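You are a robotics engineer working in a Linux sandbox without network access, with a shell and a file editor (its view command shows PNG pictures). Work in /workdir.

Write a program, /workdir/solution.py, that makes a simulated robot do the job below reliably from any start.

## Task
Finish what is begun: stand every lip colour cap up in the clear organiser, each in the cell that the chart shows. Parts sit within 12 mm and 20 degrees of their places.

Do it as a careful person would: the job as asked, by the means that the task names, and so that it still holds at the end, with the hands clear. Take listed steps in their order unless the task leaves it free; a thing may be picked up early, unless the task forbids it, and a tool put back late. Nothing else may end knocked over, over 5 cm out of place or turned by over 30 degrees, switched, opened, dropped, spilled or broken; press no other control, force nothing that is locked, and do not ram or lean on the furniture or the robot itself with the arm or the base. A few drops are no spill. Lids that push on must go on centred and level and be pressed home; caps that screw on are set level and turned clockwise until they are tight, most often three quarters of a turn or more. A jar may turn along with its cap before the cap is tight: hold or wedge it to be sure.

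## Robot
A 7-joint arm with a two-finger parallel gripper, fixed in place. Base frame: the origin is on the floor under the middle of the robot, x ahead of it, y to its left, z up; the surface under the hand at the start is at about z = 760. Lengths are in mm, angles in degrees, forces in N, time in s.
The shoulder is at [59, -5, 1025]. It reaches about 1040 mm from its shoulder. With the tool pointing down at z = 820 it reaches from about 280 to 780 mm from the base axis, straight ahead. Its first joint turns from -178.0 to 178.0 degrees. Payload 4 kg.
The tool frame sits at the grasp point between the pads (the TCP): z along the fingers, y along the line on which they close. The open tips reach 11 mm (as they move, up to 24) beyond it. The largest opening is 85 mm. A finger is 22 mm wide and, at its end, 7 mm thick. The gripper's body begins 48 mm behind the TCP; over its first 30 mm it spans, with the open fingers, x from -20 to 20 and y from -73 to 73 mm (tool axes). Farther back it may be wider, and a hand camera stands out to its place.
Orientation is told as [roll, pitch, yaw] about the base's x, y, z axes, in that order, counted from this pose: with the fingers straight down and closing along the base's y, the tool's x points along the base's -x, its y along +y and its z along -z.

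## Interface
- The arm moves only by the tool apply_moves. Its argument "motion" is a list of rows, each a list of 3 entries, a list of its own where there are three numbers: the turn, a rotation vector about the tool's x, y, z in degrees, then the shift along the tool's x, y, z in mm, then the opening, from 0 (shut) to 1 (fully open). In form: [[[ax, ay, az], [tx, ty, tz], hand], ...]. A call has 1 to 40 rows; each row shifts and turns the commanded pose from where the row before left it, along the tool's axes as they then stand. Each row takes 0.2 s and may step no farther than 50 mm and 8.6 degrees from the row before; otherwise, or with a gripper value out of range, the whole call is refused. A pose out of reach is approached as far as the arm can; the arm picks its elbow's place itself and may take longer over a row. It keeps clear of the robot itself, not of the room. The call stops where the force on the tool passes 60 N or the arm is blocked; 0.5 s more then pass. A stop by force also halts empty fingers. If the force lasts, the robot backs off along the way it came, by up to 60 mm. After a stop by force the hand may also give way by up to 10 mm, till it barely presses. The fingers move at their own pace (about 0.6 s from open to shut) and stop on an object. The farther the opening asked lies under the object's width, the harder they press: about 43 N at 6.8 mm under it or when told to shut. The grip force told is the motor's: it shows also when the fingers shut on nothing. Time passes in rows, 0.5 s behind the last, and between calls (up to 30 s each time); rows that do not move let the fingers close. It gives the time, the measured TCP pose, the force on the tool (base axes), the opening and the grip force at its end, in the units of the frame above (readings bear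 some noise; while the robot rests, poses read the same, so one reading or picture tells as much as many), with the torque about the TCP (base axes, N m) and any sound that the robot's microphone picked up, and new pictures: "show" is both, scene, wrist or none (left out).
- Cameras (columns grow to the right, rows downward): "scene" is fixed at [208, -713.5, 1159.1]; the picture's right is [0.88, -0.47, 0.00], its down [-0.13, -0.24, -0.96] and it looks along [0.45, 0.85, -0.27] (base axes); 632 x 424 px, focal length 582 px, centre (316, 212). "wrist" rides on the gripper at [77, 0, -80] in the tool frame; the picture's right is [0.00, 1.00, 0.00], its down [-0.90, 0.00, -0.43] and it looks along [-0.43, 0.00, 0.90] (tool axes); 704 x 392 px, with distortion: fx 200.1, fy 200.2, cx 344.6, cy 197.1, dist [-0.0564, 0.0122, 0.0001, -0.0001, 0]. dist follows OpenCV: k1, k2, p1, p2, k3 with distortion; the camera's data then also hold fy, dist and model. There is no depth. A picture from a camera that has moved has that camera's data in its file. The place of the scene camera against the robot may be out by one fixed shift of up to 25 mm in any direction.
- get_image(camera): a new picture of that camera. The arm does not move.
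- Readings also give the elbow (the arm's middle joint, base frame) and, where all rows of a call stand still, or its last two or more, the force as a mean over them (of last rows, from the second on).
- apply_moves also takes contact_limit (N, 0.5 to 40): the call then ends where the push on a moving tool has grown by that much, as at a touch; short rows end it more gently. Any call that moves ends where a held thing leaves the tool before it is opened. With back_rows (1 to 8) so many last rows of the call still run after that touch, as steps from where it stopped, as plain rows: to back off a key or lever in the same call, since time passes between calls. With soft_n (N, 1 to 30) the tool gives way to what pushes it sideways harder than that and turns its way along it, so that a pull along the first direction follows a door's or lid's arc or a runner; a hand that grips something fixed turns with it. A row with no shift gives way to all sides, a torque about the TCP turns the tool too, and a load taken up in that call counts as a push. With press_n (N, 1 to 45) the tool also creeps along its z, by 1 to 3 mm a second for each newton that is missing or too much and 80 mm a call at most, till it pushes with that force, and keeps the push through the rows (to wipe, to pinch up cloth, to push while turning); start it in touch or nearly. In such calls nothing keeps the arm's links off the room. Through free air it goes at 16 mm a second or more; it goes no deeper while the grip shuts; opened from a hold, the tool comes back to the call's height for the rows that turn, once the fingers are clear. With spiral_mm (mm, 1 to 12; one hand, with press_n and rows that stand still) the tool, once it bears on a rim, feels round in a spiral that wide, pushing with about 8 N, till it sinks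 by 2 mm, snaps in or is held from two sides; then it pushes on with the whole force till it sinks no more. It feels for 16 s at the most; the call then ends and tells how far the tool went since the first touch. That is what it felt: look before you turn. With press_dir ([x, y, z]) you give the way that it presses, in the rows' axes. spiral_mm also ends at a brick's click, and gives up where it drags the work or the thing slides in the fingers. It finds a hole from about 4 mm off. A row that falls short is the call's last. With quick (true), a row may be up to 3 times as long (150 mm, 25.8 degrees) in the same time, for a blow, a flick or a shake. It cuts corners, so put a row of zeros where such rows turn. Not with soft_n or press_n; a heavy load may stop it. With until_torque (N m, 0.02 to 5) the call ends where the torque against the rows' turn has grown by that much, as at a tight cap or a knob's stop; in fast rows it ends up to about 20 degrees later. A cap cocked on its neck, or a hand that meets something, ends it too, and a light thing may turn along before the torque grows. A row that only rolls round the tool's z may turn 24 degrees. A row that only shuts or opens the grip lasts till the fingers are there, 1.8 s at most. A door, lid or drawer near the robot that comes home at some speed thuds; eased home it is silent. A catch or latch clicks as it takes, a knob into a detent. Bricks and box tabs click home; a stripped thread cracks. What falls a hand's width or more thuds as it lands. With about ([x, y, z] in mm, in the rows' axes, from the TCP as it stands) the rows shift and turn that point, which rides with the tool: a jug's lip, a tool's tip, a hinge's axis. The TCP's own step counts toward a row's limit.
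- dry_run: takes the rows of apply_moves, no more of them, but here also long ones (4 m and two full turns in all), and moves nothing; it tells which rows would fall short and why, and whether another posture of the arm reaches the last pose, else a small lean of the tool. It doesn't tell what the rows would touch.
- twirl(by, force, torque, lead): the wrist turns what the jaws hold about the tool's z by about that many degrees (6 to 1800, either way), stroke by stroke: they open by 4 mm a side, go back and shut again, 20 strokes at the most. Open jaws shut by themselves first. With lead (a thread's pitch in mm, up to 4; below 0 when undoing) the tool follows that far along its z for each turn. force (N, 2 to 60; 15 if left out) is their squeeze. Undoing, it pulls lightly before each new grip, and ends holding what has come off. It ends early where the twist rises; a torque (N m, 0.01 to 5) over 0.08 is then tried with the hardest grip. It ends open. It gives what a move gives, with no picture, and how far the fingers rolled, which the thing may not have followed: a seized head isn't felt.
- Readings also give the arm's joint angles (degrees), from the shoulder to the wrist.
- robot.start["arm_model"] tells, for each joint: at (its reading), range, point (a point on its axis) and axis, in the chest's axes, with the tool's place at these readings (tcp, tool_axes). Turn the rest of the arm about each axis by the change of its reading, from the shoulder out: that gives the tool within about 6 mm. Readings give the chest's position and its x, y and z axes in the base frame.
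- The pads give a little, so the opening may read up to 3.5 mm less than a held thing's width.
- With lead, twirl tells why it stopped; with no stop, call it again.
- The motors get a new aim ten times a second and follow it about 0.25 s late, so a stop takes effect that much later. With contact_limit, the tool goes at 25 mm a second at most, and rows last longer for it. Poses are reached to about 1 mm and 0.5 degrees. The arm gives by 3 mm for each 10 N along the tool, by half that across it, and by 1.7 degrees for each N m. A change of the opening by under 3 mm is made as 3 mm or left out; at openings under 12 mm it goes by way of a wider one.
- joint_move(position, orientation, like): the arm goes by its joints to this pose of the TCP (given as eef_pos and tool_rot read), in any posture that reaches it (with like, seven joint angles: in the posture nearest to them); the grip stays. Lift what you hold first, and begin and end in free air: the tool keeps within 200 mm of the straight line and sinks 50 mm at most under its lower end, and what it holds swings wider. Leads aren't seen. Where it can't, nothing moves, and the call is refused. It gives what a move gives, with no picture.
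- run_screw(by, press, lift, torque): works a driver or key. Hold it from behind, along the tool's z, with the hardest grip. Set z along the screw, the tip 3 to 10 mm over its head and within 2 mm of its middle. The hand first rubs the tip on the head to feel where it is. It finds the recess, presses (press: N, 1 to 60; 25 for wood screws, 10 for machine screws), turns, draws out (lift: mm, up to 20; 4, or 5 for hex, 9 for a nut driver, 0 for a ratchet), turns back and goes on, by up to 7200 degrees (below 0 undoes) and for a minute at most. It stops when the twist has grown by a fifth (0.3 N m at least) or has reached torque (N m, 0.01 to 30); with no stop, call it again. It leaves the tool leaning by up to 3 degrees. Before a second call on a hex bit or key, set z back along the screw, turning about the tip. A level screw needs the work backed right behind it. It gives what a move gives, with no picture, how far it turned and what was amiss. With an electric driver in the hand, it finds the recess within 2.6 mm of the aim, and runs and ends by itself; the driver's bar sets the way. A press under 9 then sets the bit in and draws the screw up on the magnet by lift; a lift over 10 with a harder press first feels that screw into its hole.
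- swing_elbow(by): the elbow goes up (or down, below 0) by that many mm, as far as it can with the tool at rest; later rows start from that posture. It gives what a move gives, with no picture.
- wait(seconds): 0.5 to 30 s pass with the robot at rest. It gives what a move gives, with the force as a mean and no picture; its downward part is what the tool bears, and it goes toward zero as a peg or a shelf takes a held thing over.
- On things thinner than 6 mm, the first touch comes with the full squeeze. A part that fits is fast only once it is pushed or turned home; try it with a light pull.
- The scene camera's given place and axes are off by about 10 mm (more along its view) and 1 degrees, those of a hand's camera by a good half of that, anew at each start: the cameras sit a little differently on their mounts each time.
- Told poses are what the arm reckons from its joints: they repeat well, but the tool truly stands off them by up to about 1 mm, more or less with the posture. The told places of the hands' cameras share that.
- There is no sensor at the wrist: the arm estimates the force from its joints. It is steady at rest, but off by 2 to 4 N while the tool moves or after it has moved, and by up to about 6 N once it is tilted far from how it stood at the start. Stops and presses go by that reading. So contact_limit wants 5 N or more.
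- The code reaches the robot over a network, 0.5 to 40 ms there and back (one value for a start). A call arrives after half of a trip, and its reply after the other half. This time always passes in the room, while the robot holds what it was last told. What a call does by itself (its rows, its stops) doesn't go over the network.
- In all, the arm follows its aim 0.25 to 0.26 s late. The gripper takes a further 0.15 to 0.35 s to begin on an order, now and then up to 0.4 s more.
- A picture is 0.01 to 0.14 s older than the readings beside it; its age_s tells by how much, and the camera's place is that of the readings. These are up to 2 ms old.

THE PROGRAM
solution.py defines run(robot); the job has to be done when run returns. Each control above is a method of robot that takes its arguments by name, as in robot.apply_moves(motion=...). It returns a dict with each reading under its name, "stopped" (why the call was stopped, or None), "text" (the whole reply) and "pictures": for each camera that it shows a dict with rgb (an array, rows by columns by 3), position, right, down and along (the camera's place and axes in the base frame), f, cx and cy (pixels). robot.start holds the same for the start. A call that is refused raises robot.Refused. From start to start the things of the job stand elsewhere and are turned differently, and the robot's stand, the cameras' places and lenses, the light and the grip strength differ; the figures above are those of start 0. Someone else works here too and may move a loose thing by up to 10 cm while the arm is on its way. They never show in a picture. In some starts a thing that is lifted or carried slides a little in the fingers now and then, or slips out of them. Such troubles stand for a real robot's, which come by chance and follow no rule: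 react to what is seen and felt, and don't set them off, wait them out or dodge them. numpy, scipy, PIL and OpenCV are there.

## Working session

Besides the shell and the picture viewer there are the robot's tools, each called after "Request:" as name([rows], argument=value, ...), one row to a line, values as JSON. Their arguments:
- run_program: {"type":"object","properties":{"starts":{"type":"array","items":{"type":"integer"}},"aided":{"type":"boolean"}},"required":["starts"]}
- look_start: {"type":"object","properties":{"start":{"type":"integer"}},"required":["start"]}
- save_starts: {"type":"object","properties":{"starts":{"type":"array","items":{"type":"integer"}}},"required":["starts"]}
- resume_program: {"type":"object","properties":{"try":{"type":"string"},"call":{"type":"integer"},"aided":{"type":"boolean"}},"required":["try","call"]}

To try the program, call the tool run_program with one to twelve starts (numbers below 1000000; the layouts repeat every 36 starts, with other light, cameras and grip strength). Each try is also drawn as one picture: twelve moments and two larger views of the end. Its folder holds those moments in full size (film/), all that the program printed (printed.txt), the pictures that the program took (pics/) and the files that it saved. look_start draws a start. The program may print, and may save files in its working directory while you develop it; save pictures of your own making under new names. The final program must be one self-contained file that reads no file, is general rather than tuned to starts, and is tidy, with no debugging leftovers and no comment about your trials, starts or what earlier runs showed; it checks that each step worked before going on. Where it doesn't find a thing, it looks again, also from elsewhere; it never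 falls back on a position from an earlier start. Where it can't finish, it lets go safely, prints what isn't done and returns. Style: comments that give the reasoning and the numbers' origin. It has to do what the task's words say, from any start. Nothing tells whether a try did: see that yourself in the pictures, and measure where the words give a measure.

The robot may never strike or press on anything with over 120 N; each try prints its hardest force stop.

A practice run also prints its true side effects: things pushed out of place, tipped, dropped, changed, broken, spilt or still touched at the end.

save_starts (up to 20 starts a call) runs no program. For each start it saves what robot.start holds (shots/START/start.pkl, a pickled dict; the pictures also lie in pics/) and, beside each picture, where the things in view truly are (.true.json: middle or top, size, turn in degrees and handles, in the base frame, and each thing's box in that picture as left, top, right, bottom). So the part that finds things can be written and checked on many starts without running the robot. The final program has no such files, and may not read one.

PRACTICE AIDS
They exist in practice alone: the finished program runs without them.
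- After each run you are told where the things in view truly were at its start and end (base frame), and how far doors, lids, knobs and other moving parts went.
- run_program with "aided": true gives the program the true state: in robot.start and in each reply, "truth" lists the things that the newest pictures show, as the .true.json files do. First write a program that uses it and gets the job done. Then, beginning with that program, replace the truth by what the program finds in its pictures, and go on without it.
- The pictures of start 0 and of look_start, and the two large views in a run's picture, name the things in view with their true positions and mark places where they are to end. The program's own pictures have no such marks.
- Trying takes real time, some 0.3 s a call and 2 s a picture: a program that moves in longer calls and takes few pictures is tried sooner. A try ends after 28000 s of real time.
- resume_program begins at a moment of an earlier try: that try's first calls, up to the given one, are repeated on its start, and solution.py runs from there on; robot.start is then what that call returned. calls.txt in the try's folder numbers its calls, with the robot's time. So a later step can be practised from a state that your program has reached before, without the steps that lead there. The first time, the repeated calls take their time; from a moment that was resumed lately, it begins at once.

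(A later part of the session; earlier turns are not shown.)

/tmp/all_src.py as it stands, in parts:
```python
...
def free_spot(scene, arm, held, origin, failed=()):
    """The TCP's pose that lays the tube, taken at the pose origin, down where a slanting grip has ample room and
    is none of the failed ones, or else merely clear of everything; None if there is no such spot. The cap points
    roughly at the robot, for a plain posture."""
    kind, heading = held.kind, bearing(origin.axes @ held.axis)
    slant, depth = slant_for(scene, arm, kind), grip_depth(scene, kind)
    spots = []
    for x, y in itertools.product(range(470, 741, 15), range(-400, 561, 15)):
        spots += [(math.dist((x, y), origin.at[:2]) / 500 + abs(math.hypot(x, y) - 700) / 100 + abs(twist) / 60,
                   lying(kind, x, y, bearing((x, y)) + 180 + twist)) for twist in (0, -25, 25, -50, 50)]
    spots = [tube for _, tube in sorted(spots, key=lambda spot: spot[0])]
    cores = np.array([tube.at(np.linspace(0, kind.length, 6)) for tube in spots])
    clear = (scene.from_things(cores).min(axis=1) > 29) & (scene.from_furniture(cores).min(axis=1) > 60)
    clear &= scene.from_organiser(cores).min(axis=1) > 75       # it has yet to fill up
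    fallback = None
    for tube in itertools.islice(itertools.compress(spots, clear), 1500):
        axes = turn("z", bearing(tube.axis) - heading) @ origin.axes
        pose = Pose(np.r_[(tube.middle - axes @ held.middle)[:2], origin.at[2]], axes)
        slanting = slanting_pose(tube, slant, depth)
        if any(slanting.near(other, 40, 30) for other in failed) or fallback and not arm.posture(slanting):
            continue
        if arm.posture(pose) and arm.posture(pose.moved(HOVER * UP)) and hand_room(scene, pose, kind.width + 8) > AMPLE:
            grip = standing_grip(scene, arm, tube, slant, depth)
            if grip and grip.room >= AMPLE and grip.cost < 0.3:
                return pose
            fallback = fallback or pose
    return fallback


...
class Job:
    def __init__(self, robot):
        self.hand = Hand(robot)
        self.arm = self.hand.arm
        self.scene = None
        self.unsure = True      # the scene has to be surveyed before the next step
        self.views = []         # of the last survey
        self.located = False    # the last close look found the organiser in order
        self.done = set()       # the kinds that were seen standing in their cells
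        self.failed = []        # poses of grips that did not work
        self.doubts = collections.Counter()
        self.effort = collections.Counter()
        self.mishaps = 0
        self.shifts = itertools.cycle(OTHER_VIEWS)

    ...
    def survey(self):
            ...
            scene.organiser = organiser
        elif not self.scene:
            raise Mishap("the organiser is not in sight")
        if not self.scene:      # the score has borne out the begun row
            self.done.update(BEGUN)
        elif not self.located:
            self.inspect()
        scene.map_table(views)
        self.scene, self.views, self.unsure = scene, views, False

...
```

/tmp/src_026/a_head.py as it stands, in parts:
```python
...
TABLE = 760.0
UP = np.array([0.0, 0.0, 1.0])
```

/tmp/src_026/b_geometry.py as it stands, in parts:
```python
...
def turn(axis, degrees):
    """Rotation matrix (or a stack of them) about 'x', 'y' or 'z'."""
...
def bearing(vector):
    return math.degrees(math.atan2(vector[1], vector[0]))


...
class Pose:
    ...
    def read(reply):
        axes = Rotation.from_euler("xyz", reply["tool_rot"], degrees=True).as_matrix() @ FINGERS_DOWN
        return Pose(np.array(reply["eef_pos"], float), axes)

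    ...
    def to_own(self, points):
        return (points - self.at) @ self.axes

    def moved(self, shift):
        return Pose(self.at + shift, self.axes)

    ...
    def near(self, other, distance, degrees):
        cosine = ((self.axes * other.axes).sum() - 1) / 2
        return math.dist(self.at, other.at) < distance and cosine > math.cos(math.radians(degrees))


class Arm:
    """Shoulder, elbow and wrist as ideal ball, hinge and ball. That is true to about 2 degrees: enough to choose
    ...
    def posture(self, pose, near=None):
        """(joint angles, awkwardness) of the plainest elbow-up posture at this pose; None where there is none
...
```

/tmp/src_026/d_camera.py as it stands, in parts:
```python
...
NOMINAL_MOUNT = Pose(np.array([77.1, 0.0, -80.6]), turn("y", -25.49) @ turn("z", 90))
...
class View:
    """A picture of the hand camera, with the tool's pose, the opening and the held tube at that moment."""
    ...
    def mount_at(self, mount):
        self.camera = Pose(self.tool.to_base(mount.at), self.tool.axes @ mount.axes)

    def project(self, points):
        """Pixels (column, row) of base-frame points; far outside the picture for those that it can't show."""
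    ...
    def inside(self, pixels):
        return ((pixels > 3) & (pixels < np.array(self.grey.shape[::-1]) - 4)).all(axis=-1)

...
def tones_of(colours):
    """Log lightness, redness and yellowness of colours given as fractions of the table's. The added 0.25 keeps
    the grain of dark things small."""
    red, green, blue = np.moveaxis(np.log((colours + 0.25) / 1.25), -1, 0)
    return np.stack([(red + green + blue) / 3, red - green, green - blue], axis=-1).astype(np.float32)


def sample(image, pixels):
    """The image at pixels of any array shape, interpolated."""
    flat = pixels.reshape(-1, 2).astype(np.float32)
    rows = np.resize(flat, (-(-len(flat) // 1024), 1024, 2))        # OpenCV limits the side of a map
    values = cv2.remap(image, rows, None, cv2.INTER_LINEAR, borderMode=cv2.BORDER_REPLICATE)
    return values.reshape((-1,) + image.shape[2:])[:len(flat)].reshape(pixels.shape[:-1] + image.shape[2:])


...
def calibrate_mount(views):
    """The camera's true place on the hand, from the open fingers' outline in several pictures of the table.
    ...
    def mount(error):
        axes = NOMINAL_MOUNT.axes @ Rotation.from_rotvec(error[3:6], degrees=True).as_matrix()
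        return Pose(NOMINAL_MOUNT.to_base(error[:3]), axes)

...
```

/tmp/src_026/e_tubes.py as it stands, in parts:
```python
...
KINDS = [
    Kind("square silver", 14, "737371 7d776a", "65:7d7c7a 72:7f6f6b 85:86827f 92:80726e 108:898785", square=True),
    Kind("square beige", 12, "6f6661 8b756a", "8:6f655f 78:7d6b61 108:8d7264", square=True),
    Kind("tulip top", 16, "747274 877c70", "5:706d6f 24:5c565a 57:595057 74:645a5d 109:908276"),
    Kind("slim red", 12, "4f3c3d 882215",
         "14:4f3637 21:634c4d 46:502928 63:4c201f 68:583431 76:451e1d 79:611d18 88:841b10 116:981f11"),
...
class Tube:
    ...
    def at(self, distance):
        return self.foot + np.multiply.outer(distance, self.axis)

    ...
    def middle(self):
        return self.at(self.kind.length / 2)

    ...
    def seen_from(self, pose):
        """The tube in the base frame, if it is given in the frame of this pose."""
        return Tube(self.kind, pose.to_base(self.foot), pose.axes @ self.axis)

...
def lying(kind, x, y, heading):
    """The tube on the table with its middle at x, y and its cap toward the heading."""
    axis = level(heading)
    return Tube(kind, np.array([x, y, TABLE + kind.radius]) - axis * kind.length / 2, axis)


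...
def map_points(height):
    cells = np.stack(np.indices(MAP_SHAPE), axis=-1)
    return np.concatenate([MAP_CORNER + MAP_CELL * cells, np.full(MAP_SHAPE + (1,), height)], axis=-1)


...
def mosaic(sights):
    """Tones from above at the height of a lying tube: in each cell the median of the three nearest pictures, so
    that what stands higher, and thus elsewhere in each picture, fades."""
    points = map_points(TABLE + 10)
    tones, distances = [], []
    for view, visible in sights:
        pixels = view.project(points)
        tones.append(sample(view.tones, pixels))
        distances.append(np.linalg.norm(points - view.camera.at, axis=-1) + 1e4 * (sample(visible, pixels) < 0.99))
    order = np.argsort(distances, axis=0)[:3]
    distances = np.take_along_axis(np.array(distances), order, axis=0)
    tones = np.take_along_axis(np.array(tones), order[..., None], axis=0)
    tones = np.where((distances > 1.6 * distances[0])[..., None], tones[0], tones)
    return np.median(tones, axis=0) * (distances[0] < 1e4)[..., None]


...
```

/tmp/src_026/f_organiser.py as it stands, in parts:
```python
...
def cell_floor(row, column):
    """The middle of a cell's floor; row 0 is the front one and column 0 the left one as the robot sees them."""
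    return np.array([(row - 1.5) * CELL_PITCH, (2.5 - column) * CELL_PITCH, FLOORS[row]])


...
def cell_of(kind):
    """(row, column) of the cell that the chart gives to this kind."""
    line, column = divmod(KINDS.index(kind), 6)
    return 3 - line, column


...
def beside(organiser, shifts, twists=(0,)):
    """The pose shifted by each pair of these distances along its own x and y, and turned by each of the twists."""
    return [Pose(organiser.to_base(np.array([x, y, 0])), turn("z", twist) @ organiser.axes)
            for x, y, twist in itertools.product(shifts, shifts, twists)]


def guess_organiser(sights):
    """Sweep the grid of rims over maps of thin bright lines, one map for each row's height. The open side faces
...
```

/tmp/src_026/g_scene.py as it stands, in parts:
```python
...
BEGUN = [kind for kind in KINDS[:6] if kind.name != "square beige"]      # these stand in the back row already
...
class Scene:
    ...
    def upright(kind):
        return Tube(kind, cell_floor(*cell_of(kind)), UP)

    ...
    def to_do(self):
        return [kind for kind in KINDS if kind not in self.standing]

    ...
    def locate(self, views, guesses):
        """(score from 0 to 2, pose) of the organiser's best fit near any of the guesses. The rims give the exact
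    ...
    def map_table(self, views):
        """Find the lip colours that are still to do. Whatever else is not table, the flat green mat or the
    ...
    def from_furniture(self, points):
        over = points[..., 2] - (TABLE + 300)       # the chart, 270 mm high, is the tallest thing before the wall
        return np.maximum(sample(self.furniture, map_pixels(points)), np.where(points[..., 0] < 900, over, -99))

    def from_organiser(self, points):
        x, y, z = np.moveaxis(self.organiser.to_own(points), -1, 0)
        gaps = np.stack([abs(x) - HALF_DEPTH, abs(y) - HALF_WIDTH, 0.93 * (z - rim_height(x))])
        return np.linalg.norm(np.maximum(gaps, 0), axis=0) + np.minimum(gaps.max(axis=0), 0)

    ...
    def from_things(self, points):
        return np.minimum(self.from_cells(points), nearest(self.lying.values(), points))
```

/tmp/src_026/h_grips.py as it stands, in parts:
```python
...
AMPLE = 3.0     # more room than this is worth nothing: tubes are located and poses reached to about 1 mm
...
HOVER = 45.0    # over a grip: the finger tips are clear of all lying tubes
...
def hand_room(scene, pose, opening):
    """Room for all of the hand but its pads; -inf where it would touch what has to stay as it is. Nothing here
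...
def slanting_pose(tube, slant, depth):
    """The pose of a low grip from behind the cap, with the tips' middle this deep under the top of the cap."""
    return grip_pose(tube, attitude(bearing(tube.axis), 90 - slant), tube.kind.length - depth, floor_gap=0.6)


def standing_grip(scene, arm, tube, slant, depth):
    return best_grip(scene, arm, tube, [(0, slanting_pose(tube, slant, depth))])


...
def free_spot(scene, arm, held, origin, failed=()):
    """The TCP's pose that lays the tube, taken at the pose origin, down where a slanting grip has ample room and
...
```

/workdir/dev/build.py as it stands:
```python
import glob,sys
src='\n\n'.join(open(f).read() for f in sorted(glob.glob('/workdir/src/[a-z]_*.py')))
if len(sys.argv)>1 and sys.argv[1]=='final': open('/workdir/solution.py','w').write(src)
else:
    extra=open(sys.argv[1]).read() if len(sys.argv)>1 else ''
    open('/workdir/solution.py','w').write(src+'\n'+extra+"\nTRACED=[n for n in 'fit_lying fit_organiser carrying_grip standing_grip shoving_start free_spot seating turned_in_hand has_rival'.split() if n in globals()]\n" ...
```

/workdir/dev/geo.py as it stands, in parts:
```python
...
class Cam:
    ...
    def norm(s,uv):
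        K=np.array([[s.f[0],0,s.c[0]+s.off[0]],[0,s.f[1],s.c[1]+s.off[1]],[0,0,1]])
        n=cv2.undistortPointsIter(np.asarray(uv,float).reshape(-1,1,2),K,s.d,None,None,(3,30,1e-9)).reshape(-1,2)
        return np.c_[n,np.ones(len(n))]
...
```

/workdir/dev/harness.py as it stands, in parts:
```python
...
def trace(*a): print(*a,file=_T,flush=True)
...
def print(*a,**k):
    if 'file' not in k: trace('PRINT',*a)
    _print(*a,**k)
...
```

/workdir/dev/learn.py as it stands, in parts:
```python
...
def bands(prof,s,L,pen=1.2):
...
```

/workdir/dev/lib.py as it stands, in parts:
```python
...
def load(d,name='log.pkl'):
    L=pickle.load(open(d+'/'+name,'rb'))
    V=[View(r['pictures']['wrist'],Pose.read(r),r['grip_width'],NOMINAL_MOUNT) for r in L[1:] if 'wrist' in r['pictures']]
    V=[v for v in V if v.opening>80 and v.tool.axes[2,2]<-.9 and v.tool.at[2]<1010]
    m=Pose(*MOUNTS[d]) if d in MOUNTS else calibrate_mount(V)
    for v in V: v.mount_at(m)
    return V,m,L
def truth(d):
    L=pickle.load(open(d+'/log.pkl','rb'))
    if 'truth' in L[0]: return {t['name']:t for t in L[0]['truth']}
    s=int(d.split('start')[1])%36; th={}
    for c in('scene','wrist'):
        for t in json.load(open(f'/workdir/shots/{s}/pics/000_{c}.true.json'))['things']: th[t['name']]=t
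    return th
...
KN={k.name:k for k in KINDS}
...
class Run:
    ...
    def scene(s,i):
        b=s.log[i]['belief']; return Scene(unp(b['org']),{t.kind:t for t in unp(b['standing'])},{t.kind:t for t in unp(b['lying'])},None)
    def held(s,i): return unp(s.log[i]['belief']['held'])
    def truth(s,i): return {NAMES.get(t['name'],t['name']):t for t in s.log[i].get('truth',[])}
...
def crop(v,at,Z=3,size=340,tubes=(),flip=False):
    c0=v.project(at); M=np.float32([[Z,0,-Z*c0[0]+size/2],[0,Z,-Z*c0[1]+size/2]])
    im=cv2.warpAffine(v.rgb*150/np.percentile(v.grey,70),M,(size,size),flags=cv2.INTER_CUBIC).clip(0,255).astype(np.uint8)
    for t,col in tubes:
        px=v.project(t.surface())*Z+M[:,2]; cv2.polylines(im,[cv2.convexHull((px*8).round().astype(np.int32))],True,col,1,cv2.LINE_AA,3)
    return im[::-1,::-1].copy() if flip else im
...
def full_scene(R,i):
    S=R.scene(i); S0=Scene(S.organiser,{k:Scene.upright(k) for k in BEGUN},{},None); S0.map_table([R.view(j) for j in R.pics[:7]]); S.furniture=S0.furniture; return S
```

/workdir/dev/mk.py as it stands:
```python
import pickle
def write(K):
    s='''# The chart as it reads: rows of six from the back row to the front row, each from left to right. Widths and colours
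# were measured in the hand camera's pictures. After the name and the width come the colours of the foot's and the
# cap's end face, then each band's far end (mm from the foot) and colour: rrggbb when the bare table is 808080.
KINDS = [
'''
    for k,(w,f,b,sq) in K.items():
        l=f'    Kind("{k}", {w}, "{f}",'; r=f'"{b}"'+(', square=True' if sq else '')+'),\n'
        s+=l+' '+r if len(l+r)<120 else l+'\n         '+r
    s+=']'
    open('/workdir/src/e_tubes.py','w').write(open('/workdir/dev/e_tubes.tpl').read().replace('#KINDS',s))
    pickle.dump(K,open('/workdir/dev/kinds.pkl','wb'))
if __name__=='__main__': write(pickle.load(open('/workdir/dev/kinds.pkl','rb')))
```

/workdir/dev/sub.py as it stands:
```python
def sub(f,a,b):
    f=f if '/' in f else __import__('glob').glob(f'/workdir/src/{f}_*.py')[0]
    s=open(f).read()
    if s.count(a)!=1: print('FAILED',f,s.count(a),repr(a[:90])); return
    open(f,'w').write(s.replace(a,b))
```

```bash
cd /workdir; cat src/d_camera.py; cat runs/026_start199/pics/198_wrist.json; ls runs/026_start199/pics | grep json | tail -14 | tr '\n' ' '; grep -n "Job.insert\|PRINT\|Job.survey" runs/026_start199/trace.txt | cut -c1-100; ls runs/026_start213; cat runs/026_start213/printed.txt; tail -3 runs/026_start213/trace.txt
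```

```text
# ---------------------------------------------------------------- the hand camera

# Where the camera nominally sits in the tool frame; the axes are the picture's right, down and along.
NOMINAL_MOUNT = Pose(np.array([77.1, 0.0, -80.6]), turn("y", -25.49) @ turn("z", 90))

# Straight edges of the outline of the open gripper's +y half (tool frame, from - to), ordered so that the
# background lies on the same side of each. They were measured in the hand camera's pictures.
FINGER_EDGES = np.array([
    [[9.52, -43.67, 8.75], [9.54, -48.60, 8.76]], [[-5.65, -42.55, 10.48], [6.62, -42.56, 10.48]],
    [[-10.99, -42.53, -24.60], [-10.99, -42.55, 4.85]], [[6.67, -55.90, -6.80], [6.67, -56.04, -21.80]],
    [[11.76, -73.70, -42.36], [11.76, -71.07, -63.28]], [[6.52, -61.90, -31.55], [6.52, -66.46, -33.22]],
    [[9.62, -8.44, -48.71], [9.63, -14.52, -48.69]], [[9.62, -0.97, -50.56], [9.62, -6.66, -49.03]],
    [[16.85, -39.73, -55.67], [16.85, -35.74, -60.37]]])


class View:
    """A picture of the hand camera, with the tool's pose, the opening and the held tube at that moment."""

    def __init__(self, picture, tool, opening, mount, held=None):
        self.rgb = picture["rgb"].astype(np.float32)
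        self.grey = self.rgb.mean(axis=2)
        self.focal = np.array([picture["f"], picture["fy"]])
        self.centre = np.array([picture["cx"], picture["cy"]]) - 0.5        # told from a pixel's corner
        self.distortion = picture["dist"]
        self.tool, self.opening, self.held = tool, opening, held
        self.mount_at(mount)

    def mount_at(self, mount):
        self.camera = Pose(self.tool.to_base(mount.at), self.tool.axes @ mount.axes)

    def project(self, points):
        """Pixels (column, row) of base-frame points; far outside the picture for those that it can't show."""
        x, y, depth = np.moveaxis(self.camera.to_own(points), -1, 0)
        x, y = x / np.maximum(depth, 1), y / np.maximum(depth, 1)
        r2 = np.minimum(x * x + y * y, 6)       # the picture's corners lie at 5; beyond, the polynomial is void
        k1, k2, p1, p2, _ = self.distortion
        gain = 1 + r2 * (k1 + r2 * k2)
        lens = np.stack([x * gain + 2 * p1 * x * y + p2 * (r2 + 2 * x * x),
                         y * gain + p1 * (r2 + 2 * y * y) + 2 * p2 * x * y], axis=-1)
        return lens * self.focal + self.centre

    def inside(self, pixels):
        return ((pixels > 3) & (pixels < np.array(self.grey.shape[::-1]) - 4)).all(axis=-1)

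    def silhouette(self, bodies, grow):
        """Mask of convex bodies, each given by points in the base frame, grown by some pixels."""
        mask = np.zeros(self.grey.shape, np.uint8)
        for points in bodies:
            pixels = np.clip(self.project(points), -2000, 2000).round().astype(np.int32)
            cv2.fillConvexPoly(mask, cv2.convexHull(pixels), 1)
        return cv2.dilate(mask, np.ones((2 * grow + 1, 2 * grow + 1), np.uint8)) > 0

    def open_sky(self):
        """1 where neither the gripper nor what it holds hides the scene, else 0."""
        return self.past_hand([self.held.surface()] if self.held else [])

    def past_hand(self, bodies):
        """1 where neither the gripper nor these bodies (tool frame) hide the scene, else 0."""
        parts = finger_parts(round(self.opening)) + [PALM] + bodies
        mask = ~self.silhouette([self.tool.to_base(part) for part in parts], grow=2)
        mask[:2] = mask[-2:] = mask[:, :2] = mask[:, -2:] = False
        return mask.astype(np.float32)

    def tones(self):
        """Per pixel: lightness, redness and yellowness against the bare table near it (see tones_of). That takes
        out the exposure, the colour cast and the light's fall-off toward the wall."""
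        logs = np.log(cv2.resize(self.rgb, None, fx=0.25, fy=0.25, interpolation=cv2.INTER_AREA) + 1)
        lightness = logs.mean(axis=2)
        tint = logs - lightness[..., None]
        slope = np.hypot(*np.gradient(lightness))
        table = (slope < 0.03) & (self.open_sky[2::4, 2::4] > 0) & (abs(tint).max(axis=2) < 0.15)
        table[0, 0] = True
        cast = np.median(tint[table], axis=0)
        table &= abs(tint - cast).max(axis=2) < 0.04
        field = np.full_like(lightness, np.median(lightness[table]) if table.any() else 0)
        for tolerance in (0.6, 0.25):
            weight = (table & (abs(lightness - field) < tolerance)).astype(np.float32)
            field = field + cv2.GaussianBlur(weight * (lightness - field), (0, 0), 9) / (
                cv2.GaussianBlur(weight, (0, 0), 9) + 0.01)
        return tones_of(self.rgb / cv2.resize(np.exp(field[..., None] + cast), self.grey.shape[::-1]))


def tones_of(colours):
    """Log lightness, redness and yellowness of colours given as fractions of the table's. The added 0.25 keeps
    the grain of dark things small."""
    red, green, blue = np.moveaxis(np.log((colours + 0.25) / 1.25), -1, 0)
    return np.stack([(red + green + blue) / 3, red - green, green - blue], axis=-1).astype(np.float32)


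def sample(image, pixels):
    """The image at pixels of any array shape, interpolated."""
    flat = pixels.reshape(-1, 2).astype(np.float32)
    rows = np.resize(flat, (-(-len(flat) // 1024), 1024, 2))        # OpenCV limits the side of a map
    values = cv2.remap(image, rows, None, cv2.INTER_LINEAR, borderMode=cv2.BORDER_REPLICATE)
    return values.reshape((-1,) + image.shape[2:])[:len(flat)].reshape(pixels.shape[:-1] + image.shape[2:])


def across(view, points, directions):
    """Pixels of points on lines in space, and the lines' unit normals in the picture."""
    pixels = view.project(points)
    tangent = unit(view.project(points + 0.2 * unit(directions)) - pixels + 1e-9)
    return pixels, np.stack([-tangent[..., 1], tangent[..., 0]], axis=-1)


def strongest(grey, pixels, normals, reach, order):
    """Within reach (pixels) along each normal: where the picture brightens fastest (order 1) or has its
    brightest thin line (order 2), to a fraction of a pixel, and how strongly; 0 where there is no such peak."""
    steps = np.arange(-reach - 3, reach + 3.01, 0.25)
    tangents = normals[:, ::-1] * [1, -1]
    grid = pixels[:, None, None] + normals[:, None, None] * steps[:, None, None]
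    grid = grid + tangents[:, None, None] * np.array([[-1.0], [0.0], [1.0]])
    profile = map_coordinates(grey, [grid[..., 1], grid[..., 0]], order=3, mode="nearest").mean(axis=2)
    response = gaussian_filter1d(profile, 3.2, axis=1, order=order, truncate=6) * (4 if order == 1 else -16)
    peak = 12 + response[:, 12:-12].argmax(axis=1)
    before, at, after = (response[np.arange(len(peak)), peak + k] for k in (-1, 0, 1))
    offset = steps[peak] + 0.125 * (before - after) / np.minimum(before - 2 * at + after, -1e-9)
    is_peak = (at > before) & (at > after)
    return pixels + normals * np.where(is_peak, offset, 0)[:, None], np.where(is_peak, at, 0)


def calibrate_mount(views):
    """The camera's true place on the hand, from the open fingers' outline in several pictures of the table.
    It sits up to about 12 mm and 0.8 degrees off the nominal one, far more than a cell forgives."""
    # The gripper is the only thing that is dark in all the pictures.
    grey = np.sort([view.grey for view in views], axis=0)[-3:].mean(axis=0)
    view = View({"rgb": grey[..., None], "f": views[0].focal[0], "fy": views[0].focal[1],
                 "cx": views[0].centre[0] + 0.5, "cy": views[0].centre[1] + 0.5, "dist": views[0].distortion},
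                Pose(np.zeros(3), np.eye(3)), 85, NOMINAL_MOUNT)
    edges = np.concatenate([FINGER_EDGES, FINGER_EDGES[:, ::-1] * [1, -1, 1]])
    directions = np.repeat(edges[:, 1] - edges[:, 0], 8, axis=0)
    points = np.linspace(edges[:, 0], edges[:, 1], 8, axis=1).reshape(-1, 3)

    def mount(error):
        axes = NOMINAL_MOUNT.axes @ Rotation.from_rotvec(error[3:6], degrees=True).as_matrix()
        return Pose(NOMINAL_MOUNT.to_base(error[:3]), axes)

    shifts = 1.2 * np.array(list(itertools.product(range(-15, 16), repeat=3)))
    normals = across(view, points, directions)[1][1::3]
    pixels = view.project(points[1::3] - (shifts @ NOMINAL_MOUNT.axes.T)[:, None])
    log_grey = np.log(grey + 10)
    contrast = sample(log_grey, pixels + 3 * normals) - sample(log_grey, pixels - 3 * normals)
    contrast = np.where(view.inside(pixels), np.minimum(contrast, 0.8), 0.4)       # the palm may be out of frame
    error = np.r_[shifts[contrast.mean(axis=1).argmax()], 0, 0, 0, 0]
    for reach in (5, 3, 2):
        view.mount_at(mount(error))
        pixels, normals = across(view, points, directions)
        found, strength = strongest(grey, pixels, normals, reach, order=1)
        good = (strength > 0.06 * np.median(grey)) & view.inside(pixels)

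        def misfit(error):      # the seventh number is how far blur widens the outline; the tail is the prior
            view.mount_at(mount(error))
            gaps = ((view.project(points) - found) * normals).sum(axis=1) + error[6]
            return np.r_[gaps[good], error * [0.03, 0.03, 0.03, 0.4, 0.4, 0.4, 0.5]]

        error = least_squares(misfit, error, loss="soft_l1", f_scale=0.3).x
    if good.sum() < max(50, 0.8 * view.inside(pixels).sum()) or np.median(abs(misfit(error))) > 0.4:
        return None
    return mount(error)
{"position": [400.7, -139.7, 1077.9], "right": [0.0003, -1.0, 0.0047], "down": [-0.9955, 0.0001, 0.095], "along": [-0.095, -0.0047, -0.9955], "f": 200.1, "cx": 344.6, "cy": 197.1, "fy": 200.2, "dist": [-0.0564, 0.0122, 0.0001, -0.0001, 0], "model": "radial", "age_s": 0.027}171_wrist.json 173_wrist.json 179_wrist.json 188_wrist.json 189_wrist.json 190_wrist.json 191_wrist.json 192_wrist.json 193_wrist.json 194_wrist.json 195_wrist.json 196_wrist.json 197_wrist.json 198_wrist.json 2:> Job.survey 
64:>> Job.insert 
168:PRINT Looking again: long, black cap was hemmed in.
169:> Job.survey 
208:>> Job.insert 
274:>> Job.insert 
309:PRINT Looking again: slim white, crusted was hemmed in.
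310:> Job.survey 
pics
printed.txt
solution.py
trace.txt
Looking again: long, black cap was hemmed in.
    Route.plan -> ((P[547.5 351.8 851.3][  -0.2   62.4 -143.8]), [-25.9  18.9 -34.  112.6  29.7  26.7 150.9], (P[566.1   1.2 956.2][  0.  -27.5  -1.2], P[696.1   1.5 931.2][  0.  -27.5  -1.2])) 0.2s
   #137 apply w511 c339 [548.5, 351.4, 851.5] [-0.2, 62.4, -143.8] F [-1.1, -1.3, -2.4] g 16.0 27.6 J [ 31  48  -6 129   0 -59   5]   
   #138 joint w526 c343 [579.4, 287.7, 868.8] [41.6, 33.0, -83.7] F [0.4, 0.3, 0.5] g 16.0 27.9 J [ 12  38 -14 123  10 -31  52]   
```

```bash
cd /workdir; cat > /tmp/r199.py <<'EOF'
exec(open('/workdir/dev/lib.py').read())
import re,resource
d='/workdir/runs/026_start199'
T=open(d+'/trace.txt').read().split('\n')
P=[]
for l in T:
    m=re.match(r'\s+#(\d+) \w+ w\d+ c\d+ (\[.*?\]) (\[.*?\]) F .* g ([\d.]+) .*PIC',l)
    if m: P.append((int(m[1]),eval(m[2]),eval(m[3]),float(m[4])))
files=sorted(glob.glob(d+'/pics/*_wrist.json'))
files=[f for f in files if not f.endswith('000_wrist.json')]
print(len(P),len(files))
def view(k):
    p=json.load(open(files[k])); p['rgb']=cv2.imread(files[k][:-4]+'png')[...,::-1]
    return View(p,Pose.read({'eef_pos':P[k][1],'tool_rot':P[k][2]}),P[k][3],NOMINAL_MOUNT)
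V0=[view(k) for k in range(7)]; m=calibrate_mount(V0)
V=[view(k) for k in range(-11,0)]
for v in V: v.mount_at(m)
ins=[l for l in T if 'Scene.find_upright' in l]; print(ins)
K=list(BEGUN)+[k for k in KINDS if any('<'+k.name+' [' in l for l in ins)]
S=Scene(Pose(np.array([696.3,-36.6,760]),turn('z',-1.2)),{k:Scene.upright(k) for k in K},{},None)
_m=milp
def milp(*a,**k):
    t=time.time(); r=_m(*a,**k); print('milp',len(a[0]),time.time()-t,r.status); return r
t=time.time(); S.map_table(V); print(time.time()-t,len(S.lying),len(S.to_do()),resource.getrusage(0).ru_maxrss/1e3,'MB')
EOF
OMP_NUM_THREADS=1 timeout 300 python /tmp/r199.py; free -m; cat /sys/fs/cgroup/memory.max /sys/fs/cgroup/memory.events 2>/dev/null; stat -c '%y %n' runs/026*/trace.txt
```

```text
55 54
['    Scene.find_upright -> (<square beige [736.1   0.7 843. ] h0.0 z1.00>, 0.87, 1.00, 1.04) 0.0s', '    Scene.find_upright -> (<short, black cap [712.1 -24.3 822.9] h166.0 z1.00>, 0.47, 1.25, 1.05) 0.0s', '    Scene.find_upright -> (<long, black cap [709.7 -50.  830.5] h180.0 z1.00>, 0.53, 1.39, 1.04) 0.0s']
milp 82 0.003976583480834961 0
11.102461576461792 16 16 505.296 MB
               total        used        free      shared  buff/cache   available
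Mem:            3984         394        3217          13         618        3590
Swap:              0           0           0
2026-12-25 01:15:29.239057954 +0000 runs/026_start199/trace.txt
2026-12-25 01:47:25.187127980 +0000 runs/026_start200/trace.txt
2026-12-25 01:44:47.523122218 +0000 runs/026_start207/trace.txt
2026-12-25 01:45:39.807124129 +0000 runs/026_start208/trace.txt
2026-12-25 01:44:41.371121993 +0000 runs/026_start209/trace.txt
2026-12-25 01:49:35.479132742 +0000 runs/026_start210/trace.txt
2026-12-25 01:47:21.455127844 +0000 runs/026_start211/trace.txt
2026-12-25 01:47:24.151127942 +0000 runs/026_start212/trace.txt
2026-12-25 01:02:57.239030469 +0000 runs/026_start213/trace.txt
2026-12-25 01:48:51.567131137 +0000 runs/026_start214/trace.txt
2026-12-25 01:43:30.211119392 +0000 runs/026_start215/trace.txt
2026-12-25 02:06:40.383170202 +0000 runs/026_start216/trace.txt
```

```bash
cd /workdir; grep -n "square pink" runs/026_start216/trace.txt | cut -c1-200 | head -8; cat > /tmp/r216.py <<'EOF'
exec(open('/workdir/dev/lib.py').read())
R=Run('026_start216')
E=[(i,n,a,r) for i,n,a,r in R.ev if n=='free_spot' and r is None]
i=E[0][0]; S=full_scene(R,i); arm=Arm(R.log[0]); held=R.held(i); origin=E[0][2][3]
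print(i,held,origin)
kind, heading = held.kind, bearing(origin.axes @ held.axis)
import collections
C=collections.Counter()
for x, y in itertools.product(range(470, 741, 15), range(-400, 561, 15)):
  for twist in (0,25,-25,50,-50,90,-90,135,-135,180):
    tube=lying(kind,x,y,bearing((x,y))+180+twist); cores=tube.at(np.linspace(0, kind.length, 6))
    if S.from_things(cores).min()>29 and S.from_furniture(cores).min()>60 and S.from_organiser(cores).min()>75:
        axes = turn("z", bearing(tube.axis) - heading) @ origin.axes
        pose = Pose(np.r_[(tube.middle - axes @ held.middle)[:2], origin.at[2]], axes)
        C[twist,bool(arm.posture(pose) and arm.posture(pose.moved(HOVER*UP))),hand_room(S,pose,kind.width+8)>AMPLE]+=1
print(sorted(C.items()))
pickle.dump((S.furniture,),open('/tmp/f216.pkl','wb'))
EOF
OMP_NUM_THREADS=1 python /tmp/r216.py
```

```text
1340:> Job.advance square pink lipstick
1343:>> Job.aim <square pink lipstick [ 794.1 -116.7  770. ] h-31.2 z0.00> G(P[763.4 -98.1 786.9][ -0.  -36.  -31.2] w28.0 room0.6 cost3.1)
1350:>>> Job.refit <square pink lipstick [ 794.1 -116.7  770. ] h-31.2 z0.00>
1351:     fit_lying -> (<square pink lipstick [ 798.3 -117.9  770. ] h-32.4 z0.00>, 0.78, 0.82, 1.05) 0.0s
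1352:    Job.refit -> <square pink lipstick [ 798.3 -117.9  770. ] h-32.4 z0.00> 0.0s
1354:   Job.aim -> (<square pink lipstick [ 798.3 -117.9  770. ] h-32.4 z0.00>, G(P[763.3 -95.6 786.9][ -0.  -36.  -32.4] w28.0 room0.3 cost3.3), .) 1.1s
1355:>> Job.take <square pink lipstick [ 798.3 -117.9  770. ] h-32.4 z0.00> G(P[763.3 -95.6 786.9][ -0.  -36.  -32.4] w28.0 room0.3 cost3.3)
1368:> Job.advance square pink lipstick
676 Tube(kind=<__main__.Kind object at 0x7f9ab6942840>, foot=array([ 7.36,  0.  , 16.27]), axis=array([-0.81, -0.  ,  0.58])) Pose(at=array([762.8, -95.4, 787.5]), axes=array([[-0.69,  0.54,  0.49],
       [ 0.43,  0.84, -0.31],
       [-0.58, -0.  , -0.81]]))
[((-135, True, False), 133), ((-135, True, np.True_), 609), ((-90, False, np.False_), 130), ((-90, False, np.True_), 36), ((-90, True, False), 147), ((-90, True, np.True_), 455), ((-50, False, np.False_), 481), ((-50, False, np.True_), 119), ((-50, True, np.False_), 41), ((-50, True, np.True_), 90), ((-25, False, np.False_), 583), ((-25, False, np.True_), 70), ((-25, True, np.False_), 24), ((-25, True, np.True_), 22), ((0, False, np.False_), 546), ((0, False, np.True_), 119), ((0, True, np.False_), 4), ((0, True, np.True_), 21), ((25, False, False), 494), ((25, False, np.True_), 170), ((25, True, np.False_), 1), ((25, True, np.True_), 42), ((50, False, False), 407), ((50, False, np.True_), 211), ((50, True, np.False_), 10), ((50, True, np.True_), 125), ((90, False, np.False_), 88), ((90, False, np.True_), 117), ((90, True, np.False_), 80), ((90, True, np.True_), 483), ((135, False, False), 1), ((135, True, np.False_), 129), ((135, True, np.True_), 588), ((180, False, np.True_), 29), ((180, True, False), 50), ((180, True, np.True_), 611)]
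```

```bash
cd /workdir; cat dev/sub.py; cat > /tmp/ed.py <<'EOF'
exec(open('/workdir/dev/sub.py').read())
sub('h','''    is none of the failed ones, or else merely clear of everything; None if there is no such spot. The cap points
    roughly at the robot, for a plain posture."""''','''    is none of the failed ones, or else merely clear of everything; None if there is no such spot. The cap points
    roughly at the robot, for a plain posture, unless the arm can't turn it that far with this grip."""''')
sub('h','''for twist in (0, -25, 25, -50, 50)]''','''for twist in (0, -25, 25, -50, 50, 180)]''')
sub('h','''    fallback = None
    for tube in itertools.islice(itertools.compress(spots, clear), 1500):
        axes = turn("z", bearing(tube.axis) - heading) @ origin.axes
        pose = Pose(np.r_[(tube.middle - axes @ held.middle)[:2], origin.at[2]], axes)
        slanting = slanting_pose(tube, slant, depth)
        if any(slanting.near(other, 40, 30) for other in failed) or fallback and not arm.posture(slanting):
            continue
        if arm.posture(pose) and arm.posture(pose.moved(HOVER * UP)) and hand_room(scene, pose, kind.width + 8) > AMPLE:
''','''

    def laying(tube):
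        axes = turn("z", bearing(tube.axis) - heading) @ origin.axes
        return Pose(np.r_[(tube.middle - axes @ held.middle)[:2], origin.at[2]], axes)

    fallback = None
    for tube in itertools.islice((tube for tube in itertools.compress(spots, clear) if arm.posture(laying(tube))), 1500):
        pose, slanting = laying(tube), slanting_pose(tube, slant, depth)
        if any(slanting.near(other, 40, 30) for other in failed) or fallback and not arm.posture(slanting):
            continue
        if arm.posture(pose.moved(HOVER * UP)) and hand_room(scene, pose, kind.width + 8) > AMPLE:
'''[1:])
sub('h','''    fallback = None
    for tube in itertools.islice((tube for tube in itertools.compress(spots, clear) if arm.posture(laying(tube))), 1500):
''','''    reached, fallback = (tube for tube in itertools.compress(spots, clear) if arm.posture(laying(tube))), None
    for tube in itertools.islice(reached, 1500):
''')
T='/workdir/dev/e_tubes.tpl'
sub(T,'''    points = map_points(TABLE + 10)
    tones, distances = [], []
    for view, visible in sights:
        pixels = view.project(points)
        tones.append(sample(view.tones, pixels))
        distances.append(np.linalg.norm(points - view.camera.at, axis=-1) + 1e4 * (sample(visible, pixels) < 0.99))
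    order = np.argsort(distances, axis=0)[:3]
    distances = np.take_along_axis(np.array(distances), order, axis=0)
    tones = np.take_along_axis(np.array(tones), order[..., None], axis=0)
    tones = np.where((distances > 1.6 * distances[0])[..., None], tones[0], tones)
    return np.median(tones, axis=0) * (distances[0] < 1e4)[..., None]
''','''    bands = []
    for points in np.array_split(map_points(TABLE + 10), 16):       # in bands, to save memory
        tones, distances = [], []
        for view, visible in sights:
            pixels = view.project(points)
            tones.append(sample(view.tones, pixels))
            distances.append(np.linalg.norm(points - view.camera.at, axis=-1) + 1e4 * (sample(visible, pixels) < 0.99))
        order = np.argsort(distances, axis=0)[:3]
        distances = np.take_along_axis(np.array(distances), order, axis=0)
        tones = np.take_along_axis(np.array(tones), order[..., None], axis=0)
        tones = np.where((distances > 1.6 * distances[0])[..., None], tones[0], tones)
        bands.append(np.median(tones, axis=0) * (distances[0] < 1e4)[..., None])
    return np.concatenate(bands)
''')
sub('d','''    pixels = view.project(points[1::3] - (shifts @ NOMINAL_MOUNT.axes.T)[:, None])
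    log_grey = np.log(grey + 10)
    contrast = sample(log_grey, pixels + 3 * normals) - sample(log_grey, pixels - 3 * normals)
    contrast = np.where(view.inside(pixels), np.minimum(contrast, 0.8), 0.4)       # the palm may be out of frame
    error = np.r_[shifts[contrast.mean(axis=1).argmax()], 0, 0, 0, 0]
''','''    log_grey = np.log(grey + 10)

    def contrasts(shifts):
        pixels = view.project(points[1::3] - (shifts @ NOMINAL_MOUNT.axes.T)[:, None])
        steps = sample(log_grey, pixels + 3 * normals) - sample(log_grey, pixels - 3 * normals)
        return np.where(view.inside(pixels), np.minimum(steps, 0.8), 0.4).mean(axis=1)     # the palm may not show

    error = np.r_[shifts[np.concatenate([contrasts(part) for part in np.split(shifts, 31)]).argmax()], 0, 0, 0, 0]
''')
sub('d','''        self.rgb = picture["rgb"].astype(np.float32)
        self.grey = self.rgb.mean(axis=2)
''','''        self.rgb = picture["rgb"]
        self.grey = self.rgb.mean(axis=2, dtype=np.float32)
''')
sub('d','''        logs = np.log(cv2.resize(self.rgb, None, fx=0.25, fy=0.25, interpolation=cv2.INTER_AREA) + 1)
''','''        rgb = self.rgb.astype(np.float32)
        logs = np.log(cv2.resize(rgb, None, fx=0.25, fy=0.25, interpolation=cv2.INTER_AREA) + 1)
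''')
sub('d','tones_of(self.rgb / cv2','tones_of(rgb / cv2')
sub('k','''        views = []
        for stop in stops:''','''        self.views = views = []
        for stop in stops:''')
sub('k','''        self.scene, self.views, self.unsure = scene, views, False''','''        self.scene, self.unsure = scene, False''')
EOF
python /tmp/ed.py && python dev/mk.py; sed -i 's/v.rgb\*150/v.rgb.astype(np.float32)*150/' dev/lib.py; OMP_NUM_THREADS=1 timeout 300 python /tmp/r199b.py; cat >> /tmp/r216.py <<'EOF'
t=time.time(); p=free_spot(S,arm,held,origin); print(p,time.time()-t); tube=held.seen_from(p); print(tube.middle,bearing(tube.axis))
g=standing_grip(S,arm,lying(kind,*tube.middle[:2],bearing(tube.axis)),28,13); print(g)
EOF
OMP_NUM_THREADS=1 python /tmp/r216.py | tail -8
```

```text
def sub(f,a,b):
    f=f if '/' in f else __import__('glob').glob(f'/workdir/src/{f}_*.py')[0]
    s=open(f).read()
    if s.count(a)!=1: print('FAILED',f,s.count(a),repr(a[:90])); return
    open(f,'w').write(s.replace(a,b))
55 54
['    Scene.find_upright -> (<square beige [736.1   0.7 843. ] h0.0 z1.00>, 0.87, 1.00, 1.04) 0.0s', '    Scene.find_upright -> (<short, black cap [712.1 -24.3 822.9] h166.0 z1.00>, 0.47, 1.25, 1.05) 0.0s', '    Scene.find_upright -> (<long, black cap [709.7 -50.  830.5] h180.0 z1.00>, 0.53, 1.39, 1.04) 0.0s']
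views peak 136 now 136
fit_organiser base 12.0 extra peak 50.0
fit_organiser peak 199 now 199
locate peak 199 now 199
mosaic base 60.0 extra peak 27.0
mosaic peak 232 now 222
bare_table base 81.0 extra peak 11.0
bare_table peak 235 now 236
handicaps base 82.0 extra peak 16.0
handicaps peak 268 now 243
guesses_for base 84.0 extra peak 69.0
guesses_for peak 297 now 240
end peak 297 now 217
[((-135, True, False), 133), ((-135, True, np.True_), 609), ((-90, False, np.False_), 130), ((-90, False, np.True_), 36), ((-90, True, False), 147), ((-90, True, np.True_), 455), ((-50, False, np.False_), 481), ((-50, False, np.True_), 119), ((-50, True, np.False_), 41), ((-50, True, np.True_), 90), ((-25, False, np.False_), 583), ((-25, False, np.True_), 70), ((-25, True, np.False_), 24), ((-25, True, np.True_), 22), ((0, False, np.False_), 546), ((0, False, np.True_), 119), ((0, True, np.False_), 4), ((0, True, np.True_), 21), ((25, False, False), 494), ((25, False, np.True_), 170), ((25, True, np.False_), 1), ((25, True, np.True_), 42), ((50, False, False), 407), ((50, False, np.True_), 211), ((50, True, np.False_), 10), ((50, True, np.True_), 125), ((90, False, np.False_), 88), ((90, False, np.True_), 117), ((90, True, np.False_), 80), ((90, True, np.True_), 483), ((135, False, False), 1), ((135, True, np.False_), 129), ((135, True, np.True_), 588), ((180, False, np.True_), 29), ((180, True, False), 50), ((180, True, np.True_), 611)]
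Pose(at=array([ 625.08, -151.83,  787.5 ]), axes=array([[ 0.68,  0.55, -0.49],
       [ 0.45, -0.83, -0.32],
       [-0.58, -0.  , -0.81]])) 0.28769612312316895
[ 590. -175.  770.] -146.52089218900352
Grip(pose=Pose(at=array([ 551.25, -200.63,  781.46]), axes=array([[ 0.39,  0.55,  0.74],
       [ 0.26, -0.83,  0.49],
       [ 0.88,  0.  , -0.47]])), opening=np.float64(28.0), room=3.0, cost=np.float64(0.2250150525438698))
```

```bash
cd /workdir; cat > /tmp/lean.py <<'EOF'
exec(open('/workdir/dev/lib.py').read())
for d in sorted(glob.glob('/workdir/runs/'+sys.argv[1]+'*')):
    if not os.path.exists(d+'/log.pkl'): continue
    R=Run(d); last={}
    for i in range(len(R.log)):
        for n,t in R.truth(i).items(): last[n]=(i,t)
    S=R.scene(len(R.log)-1); out=[]; mx=0; mo=0
    for n,(i,t) in last.items():
        if n in KN:
            off=S.organiser.to_own(np.array(t['centre']))-cell_floor(*cell_of(KN[n]))
            mx=max(mx,t['tilt']); mo=max(mo,np.hypot(*off[:2]))
            if t['tilt']>3 or np.hypot(*off[:2])>5: out.append(f"{n} tilt{t['tilt']} off{off[:2].round(0)} @{i}")
    print(d[-9:],len(R.log),int(R.log[-1]['clock']),len([n for n in last if n in KN]),'maxtilt',mx,'maxoff %.1f'%mo,out)
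EOF
OMP_NUM_THREADS=1 python /tmp/lean.py 026; for d in runs/026*; do echo $d $(grep -c . $d/printed.txt) $(sed 's/Looking again: //' $d/printed.txt | grep -v hemmed | tr '\n' '|'); done
```

```text
_start200 645 1802 15 maxtilt 0 maxoff 6.7 ['flowers on the cap tilt0 off[-1. -7.] @644']
_start207 595 1625 15 maxtilt 0 maxoff 4.9 []
_start208 612 1697 15 maxtilt 0 maxoff 5.5 ['red, silver cap tilt0 off[2. 5.] @611']
_start209 597 1638 15 maxtilt 0 maxoff 5.1 ['flowers on the cap tilt0 off[-0. -5.] @596']
_start210 720 1960 15 maxtilt 0 maxoff 5.1 ['flowers on the cap tilt0 off[ 1. -5.] @719']
_start211 638 1783 15 maxtilt 0 maxoff 4.7 []
_start212 651 1765 15 maxtilt 0 maxoff 6.6 ['red, silver cap tilt0 off[0. 7.] @650']
_start214 721 1920 15 maxtilt 0 maxoff 5.5 ['long, all pink tilt0 off[-0. -5.] @720']
_start215 575 1582 15 maxtilt 0 maxoff 5.0 ['flowers on the cap tilt0 off[ 0. -5.] @574']
_start216 1090 2783 16 maxtilt 90 maxoff 299.6 ['square pink lipstick tilt90 off[ 282. -102.] @1089']
runs/026_start199 2
runs/026_start200 5 pale pink, lemon is no longer where it was.|All lip colours stand in their cells.|
runs/026_start207 3 All lip colours stand in their cells.|
runs/026_start208 4 brown, gold cap slipped out of the fingers.|All lip colours stand in their cells.|
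runs/026_start209 2 All lip colours stand in their cells.|
runs/026_start210 5 the fingers did not shut on slim white, crusted.|All lip colours stand in their cells.|
runs/026_start211 5 slim white, crusted looks like another from close by.|All lip colours stand in their cells.|
runs/026_start212 3 All lip colours stand in their cells.|
runs/026_start213 1
runs/026_start214 2 All lip colours stand in their cells.|
runs/026_start215 2 All lip colours stand in their cells.|
runs/026_start216 5 Not seen standing in its cell: square pink lipstick|
```

```bash
cd /workdir; cat > /tmp/chk.py <<'EOF'
exec(open('/workdir/dev/lib.py').read())
for d in ('026_start200','026_start207','026_start212'):
    R=Run(d); V=[R.view(j) for j in R.pics[:7]]
    m=calibrate_mount(V); print((m.at-R.mount.at).round(2))
    for v in V: v.mount_at(m)
    g=guess_organiser([(v,v.open_sky) for v in V]); S=Scene(g,{k:Scene.upright(k) for k in BEGUN},{},None)
    sc,S.organiser=S.locate(V,beside(g,(0,-25,25))); S.map_table(V); B=R.scene(R.pics[6]+1)
    print(sc,len(S.lying),max(math.dist(t.middle,B.lying[k].middle) for k,t in S.lying.items()))
import resource; print(resource.getrusage(0).ru_maxrss//1000)
EOF
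OMP_NUM_THREADS=1 python /tmp/chk.py; OMP_NUM_THREADS=1 timeout 400 python dev/fake.py 13 | tail -3; awk 'length>120{print FILENAME": "FNR}' src/*.py; echo "BUDGET=8000" > /tmp/extra.py; python dev/build.py /tmp/extra.py
```

```text
[0. 0. 0.]
1.5475721150225854 19 0.4999999999999649
[0. 0. 0.]
1.634953000029888 19 0.5112845916290053
[-0.  0. -0.]
1.5153320593891544 19 1.552417469626031
328
All lip colours stand in their cells.
010_start13 85s plan 76 0.7 4.8 calls 575 sim 1066 24 swing [13.  9. 50.] top [124. 288.] [('slide', array([30., -9., 47.])), ('reach', array([ 566.,  -57., 1004.]))]
```

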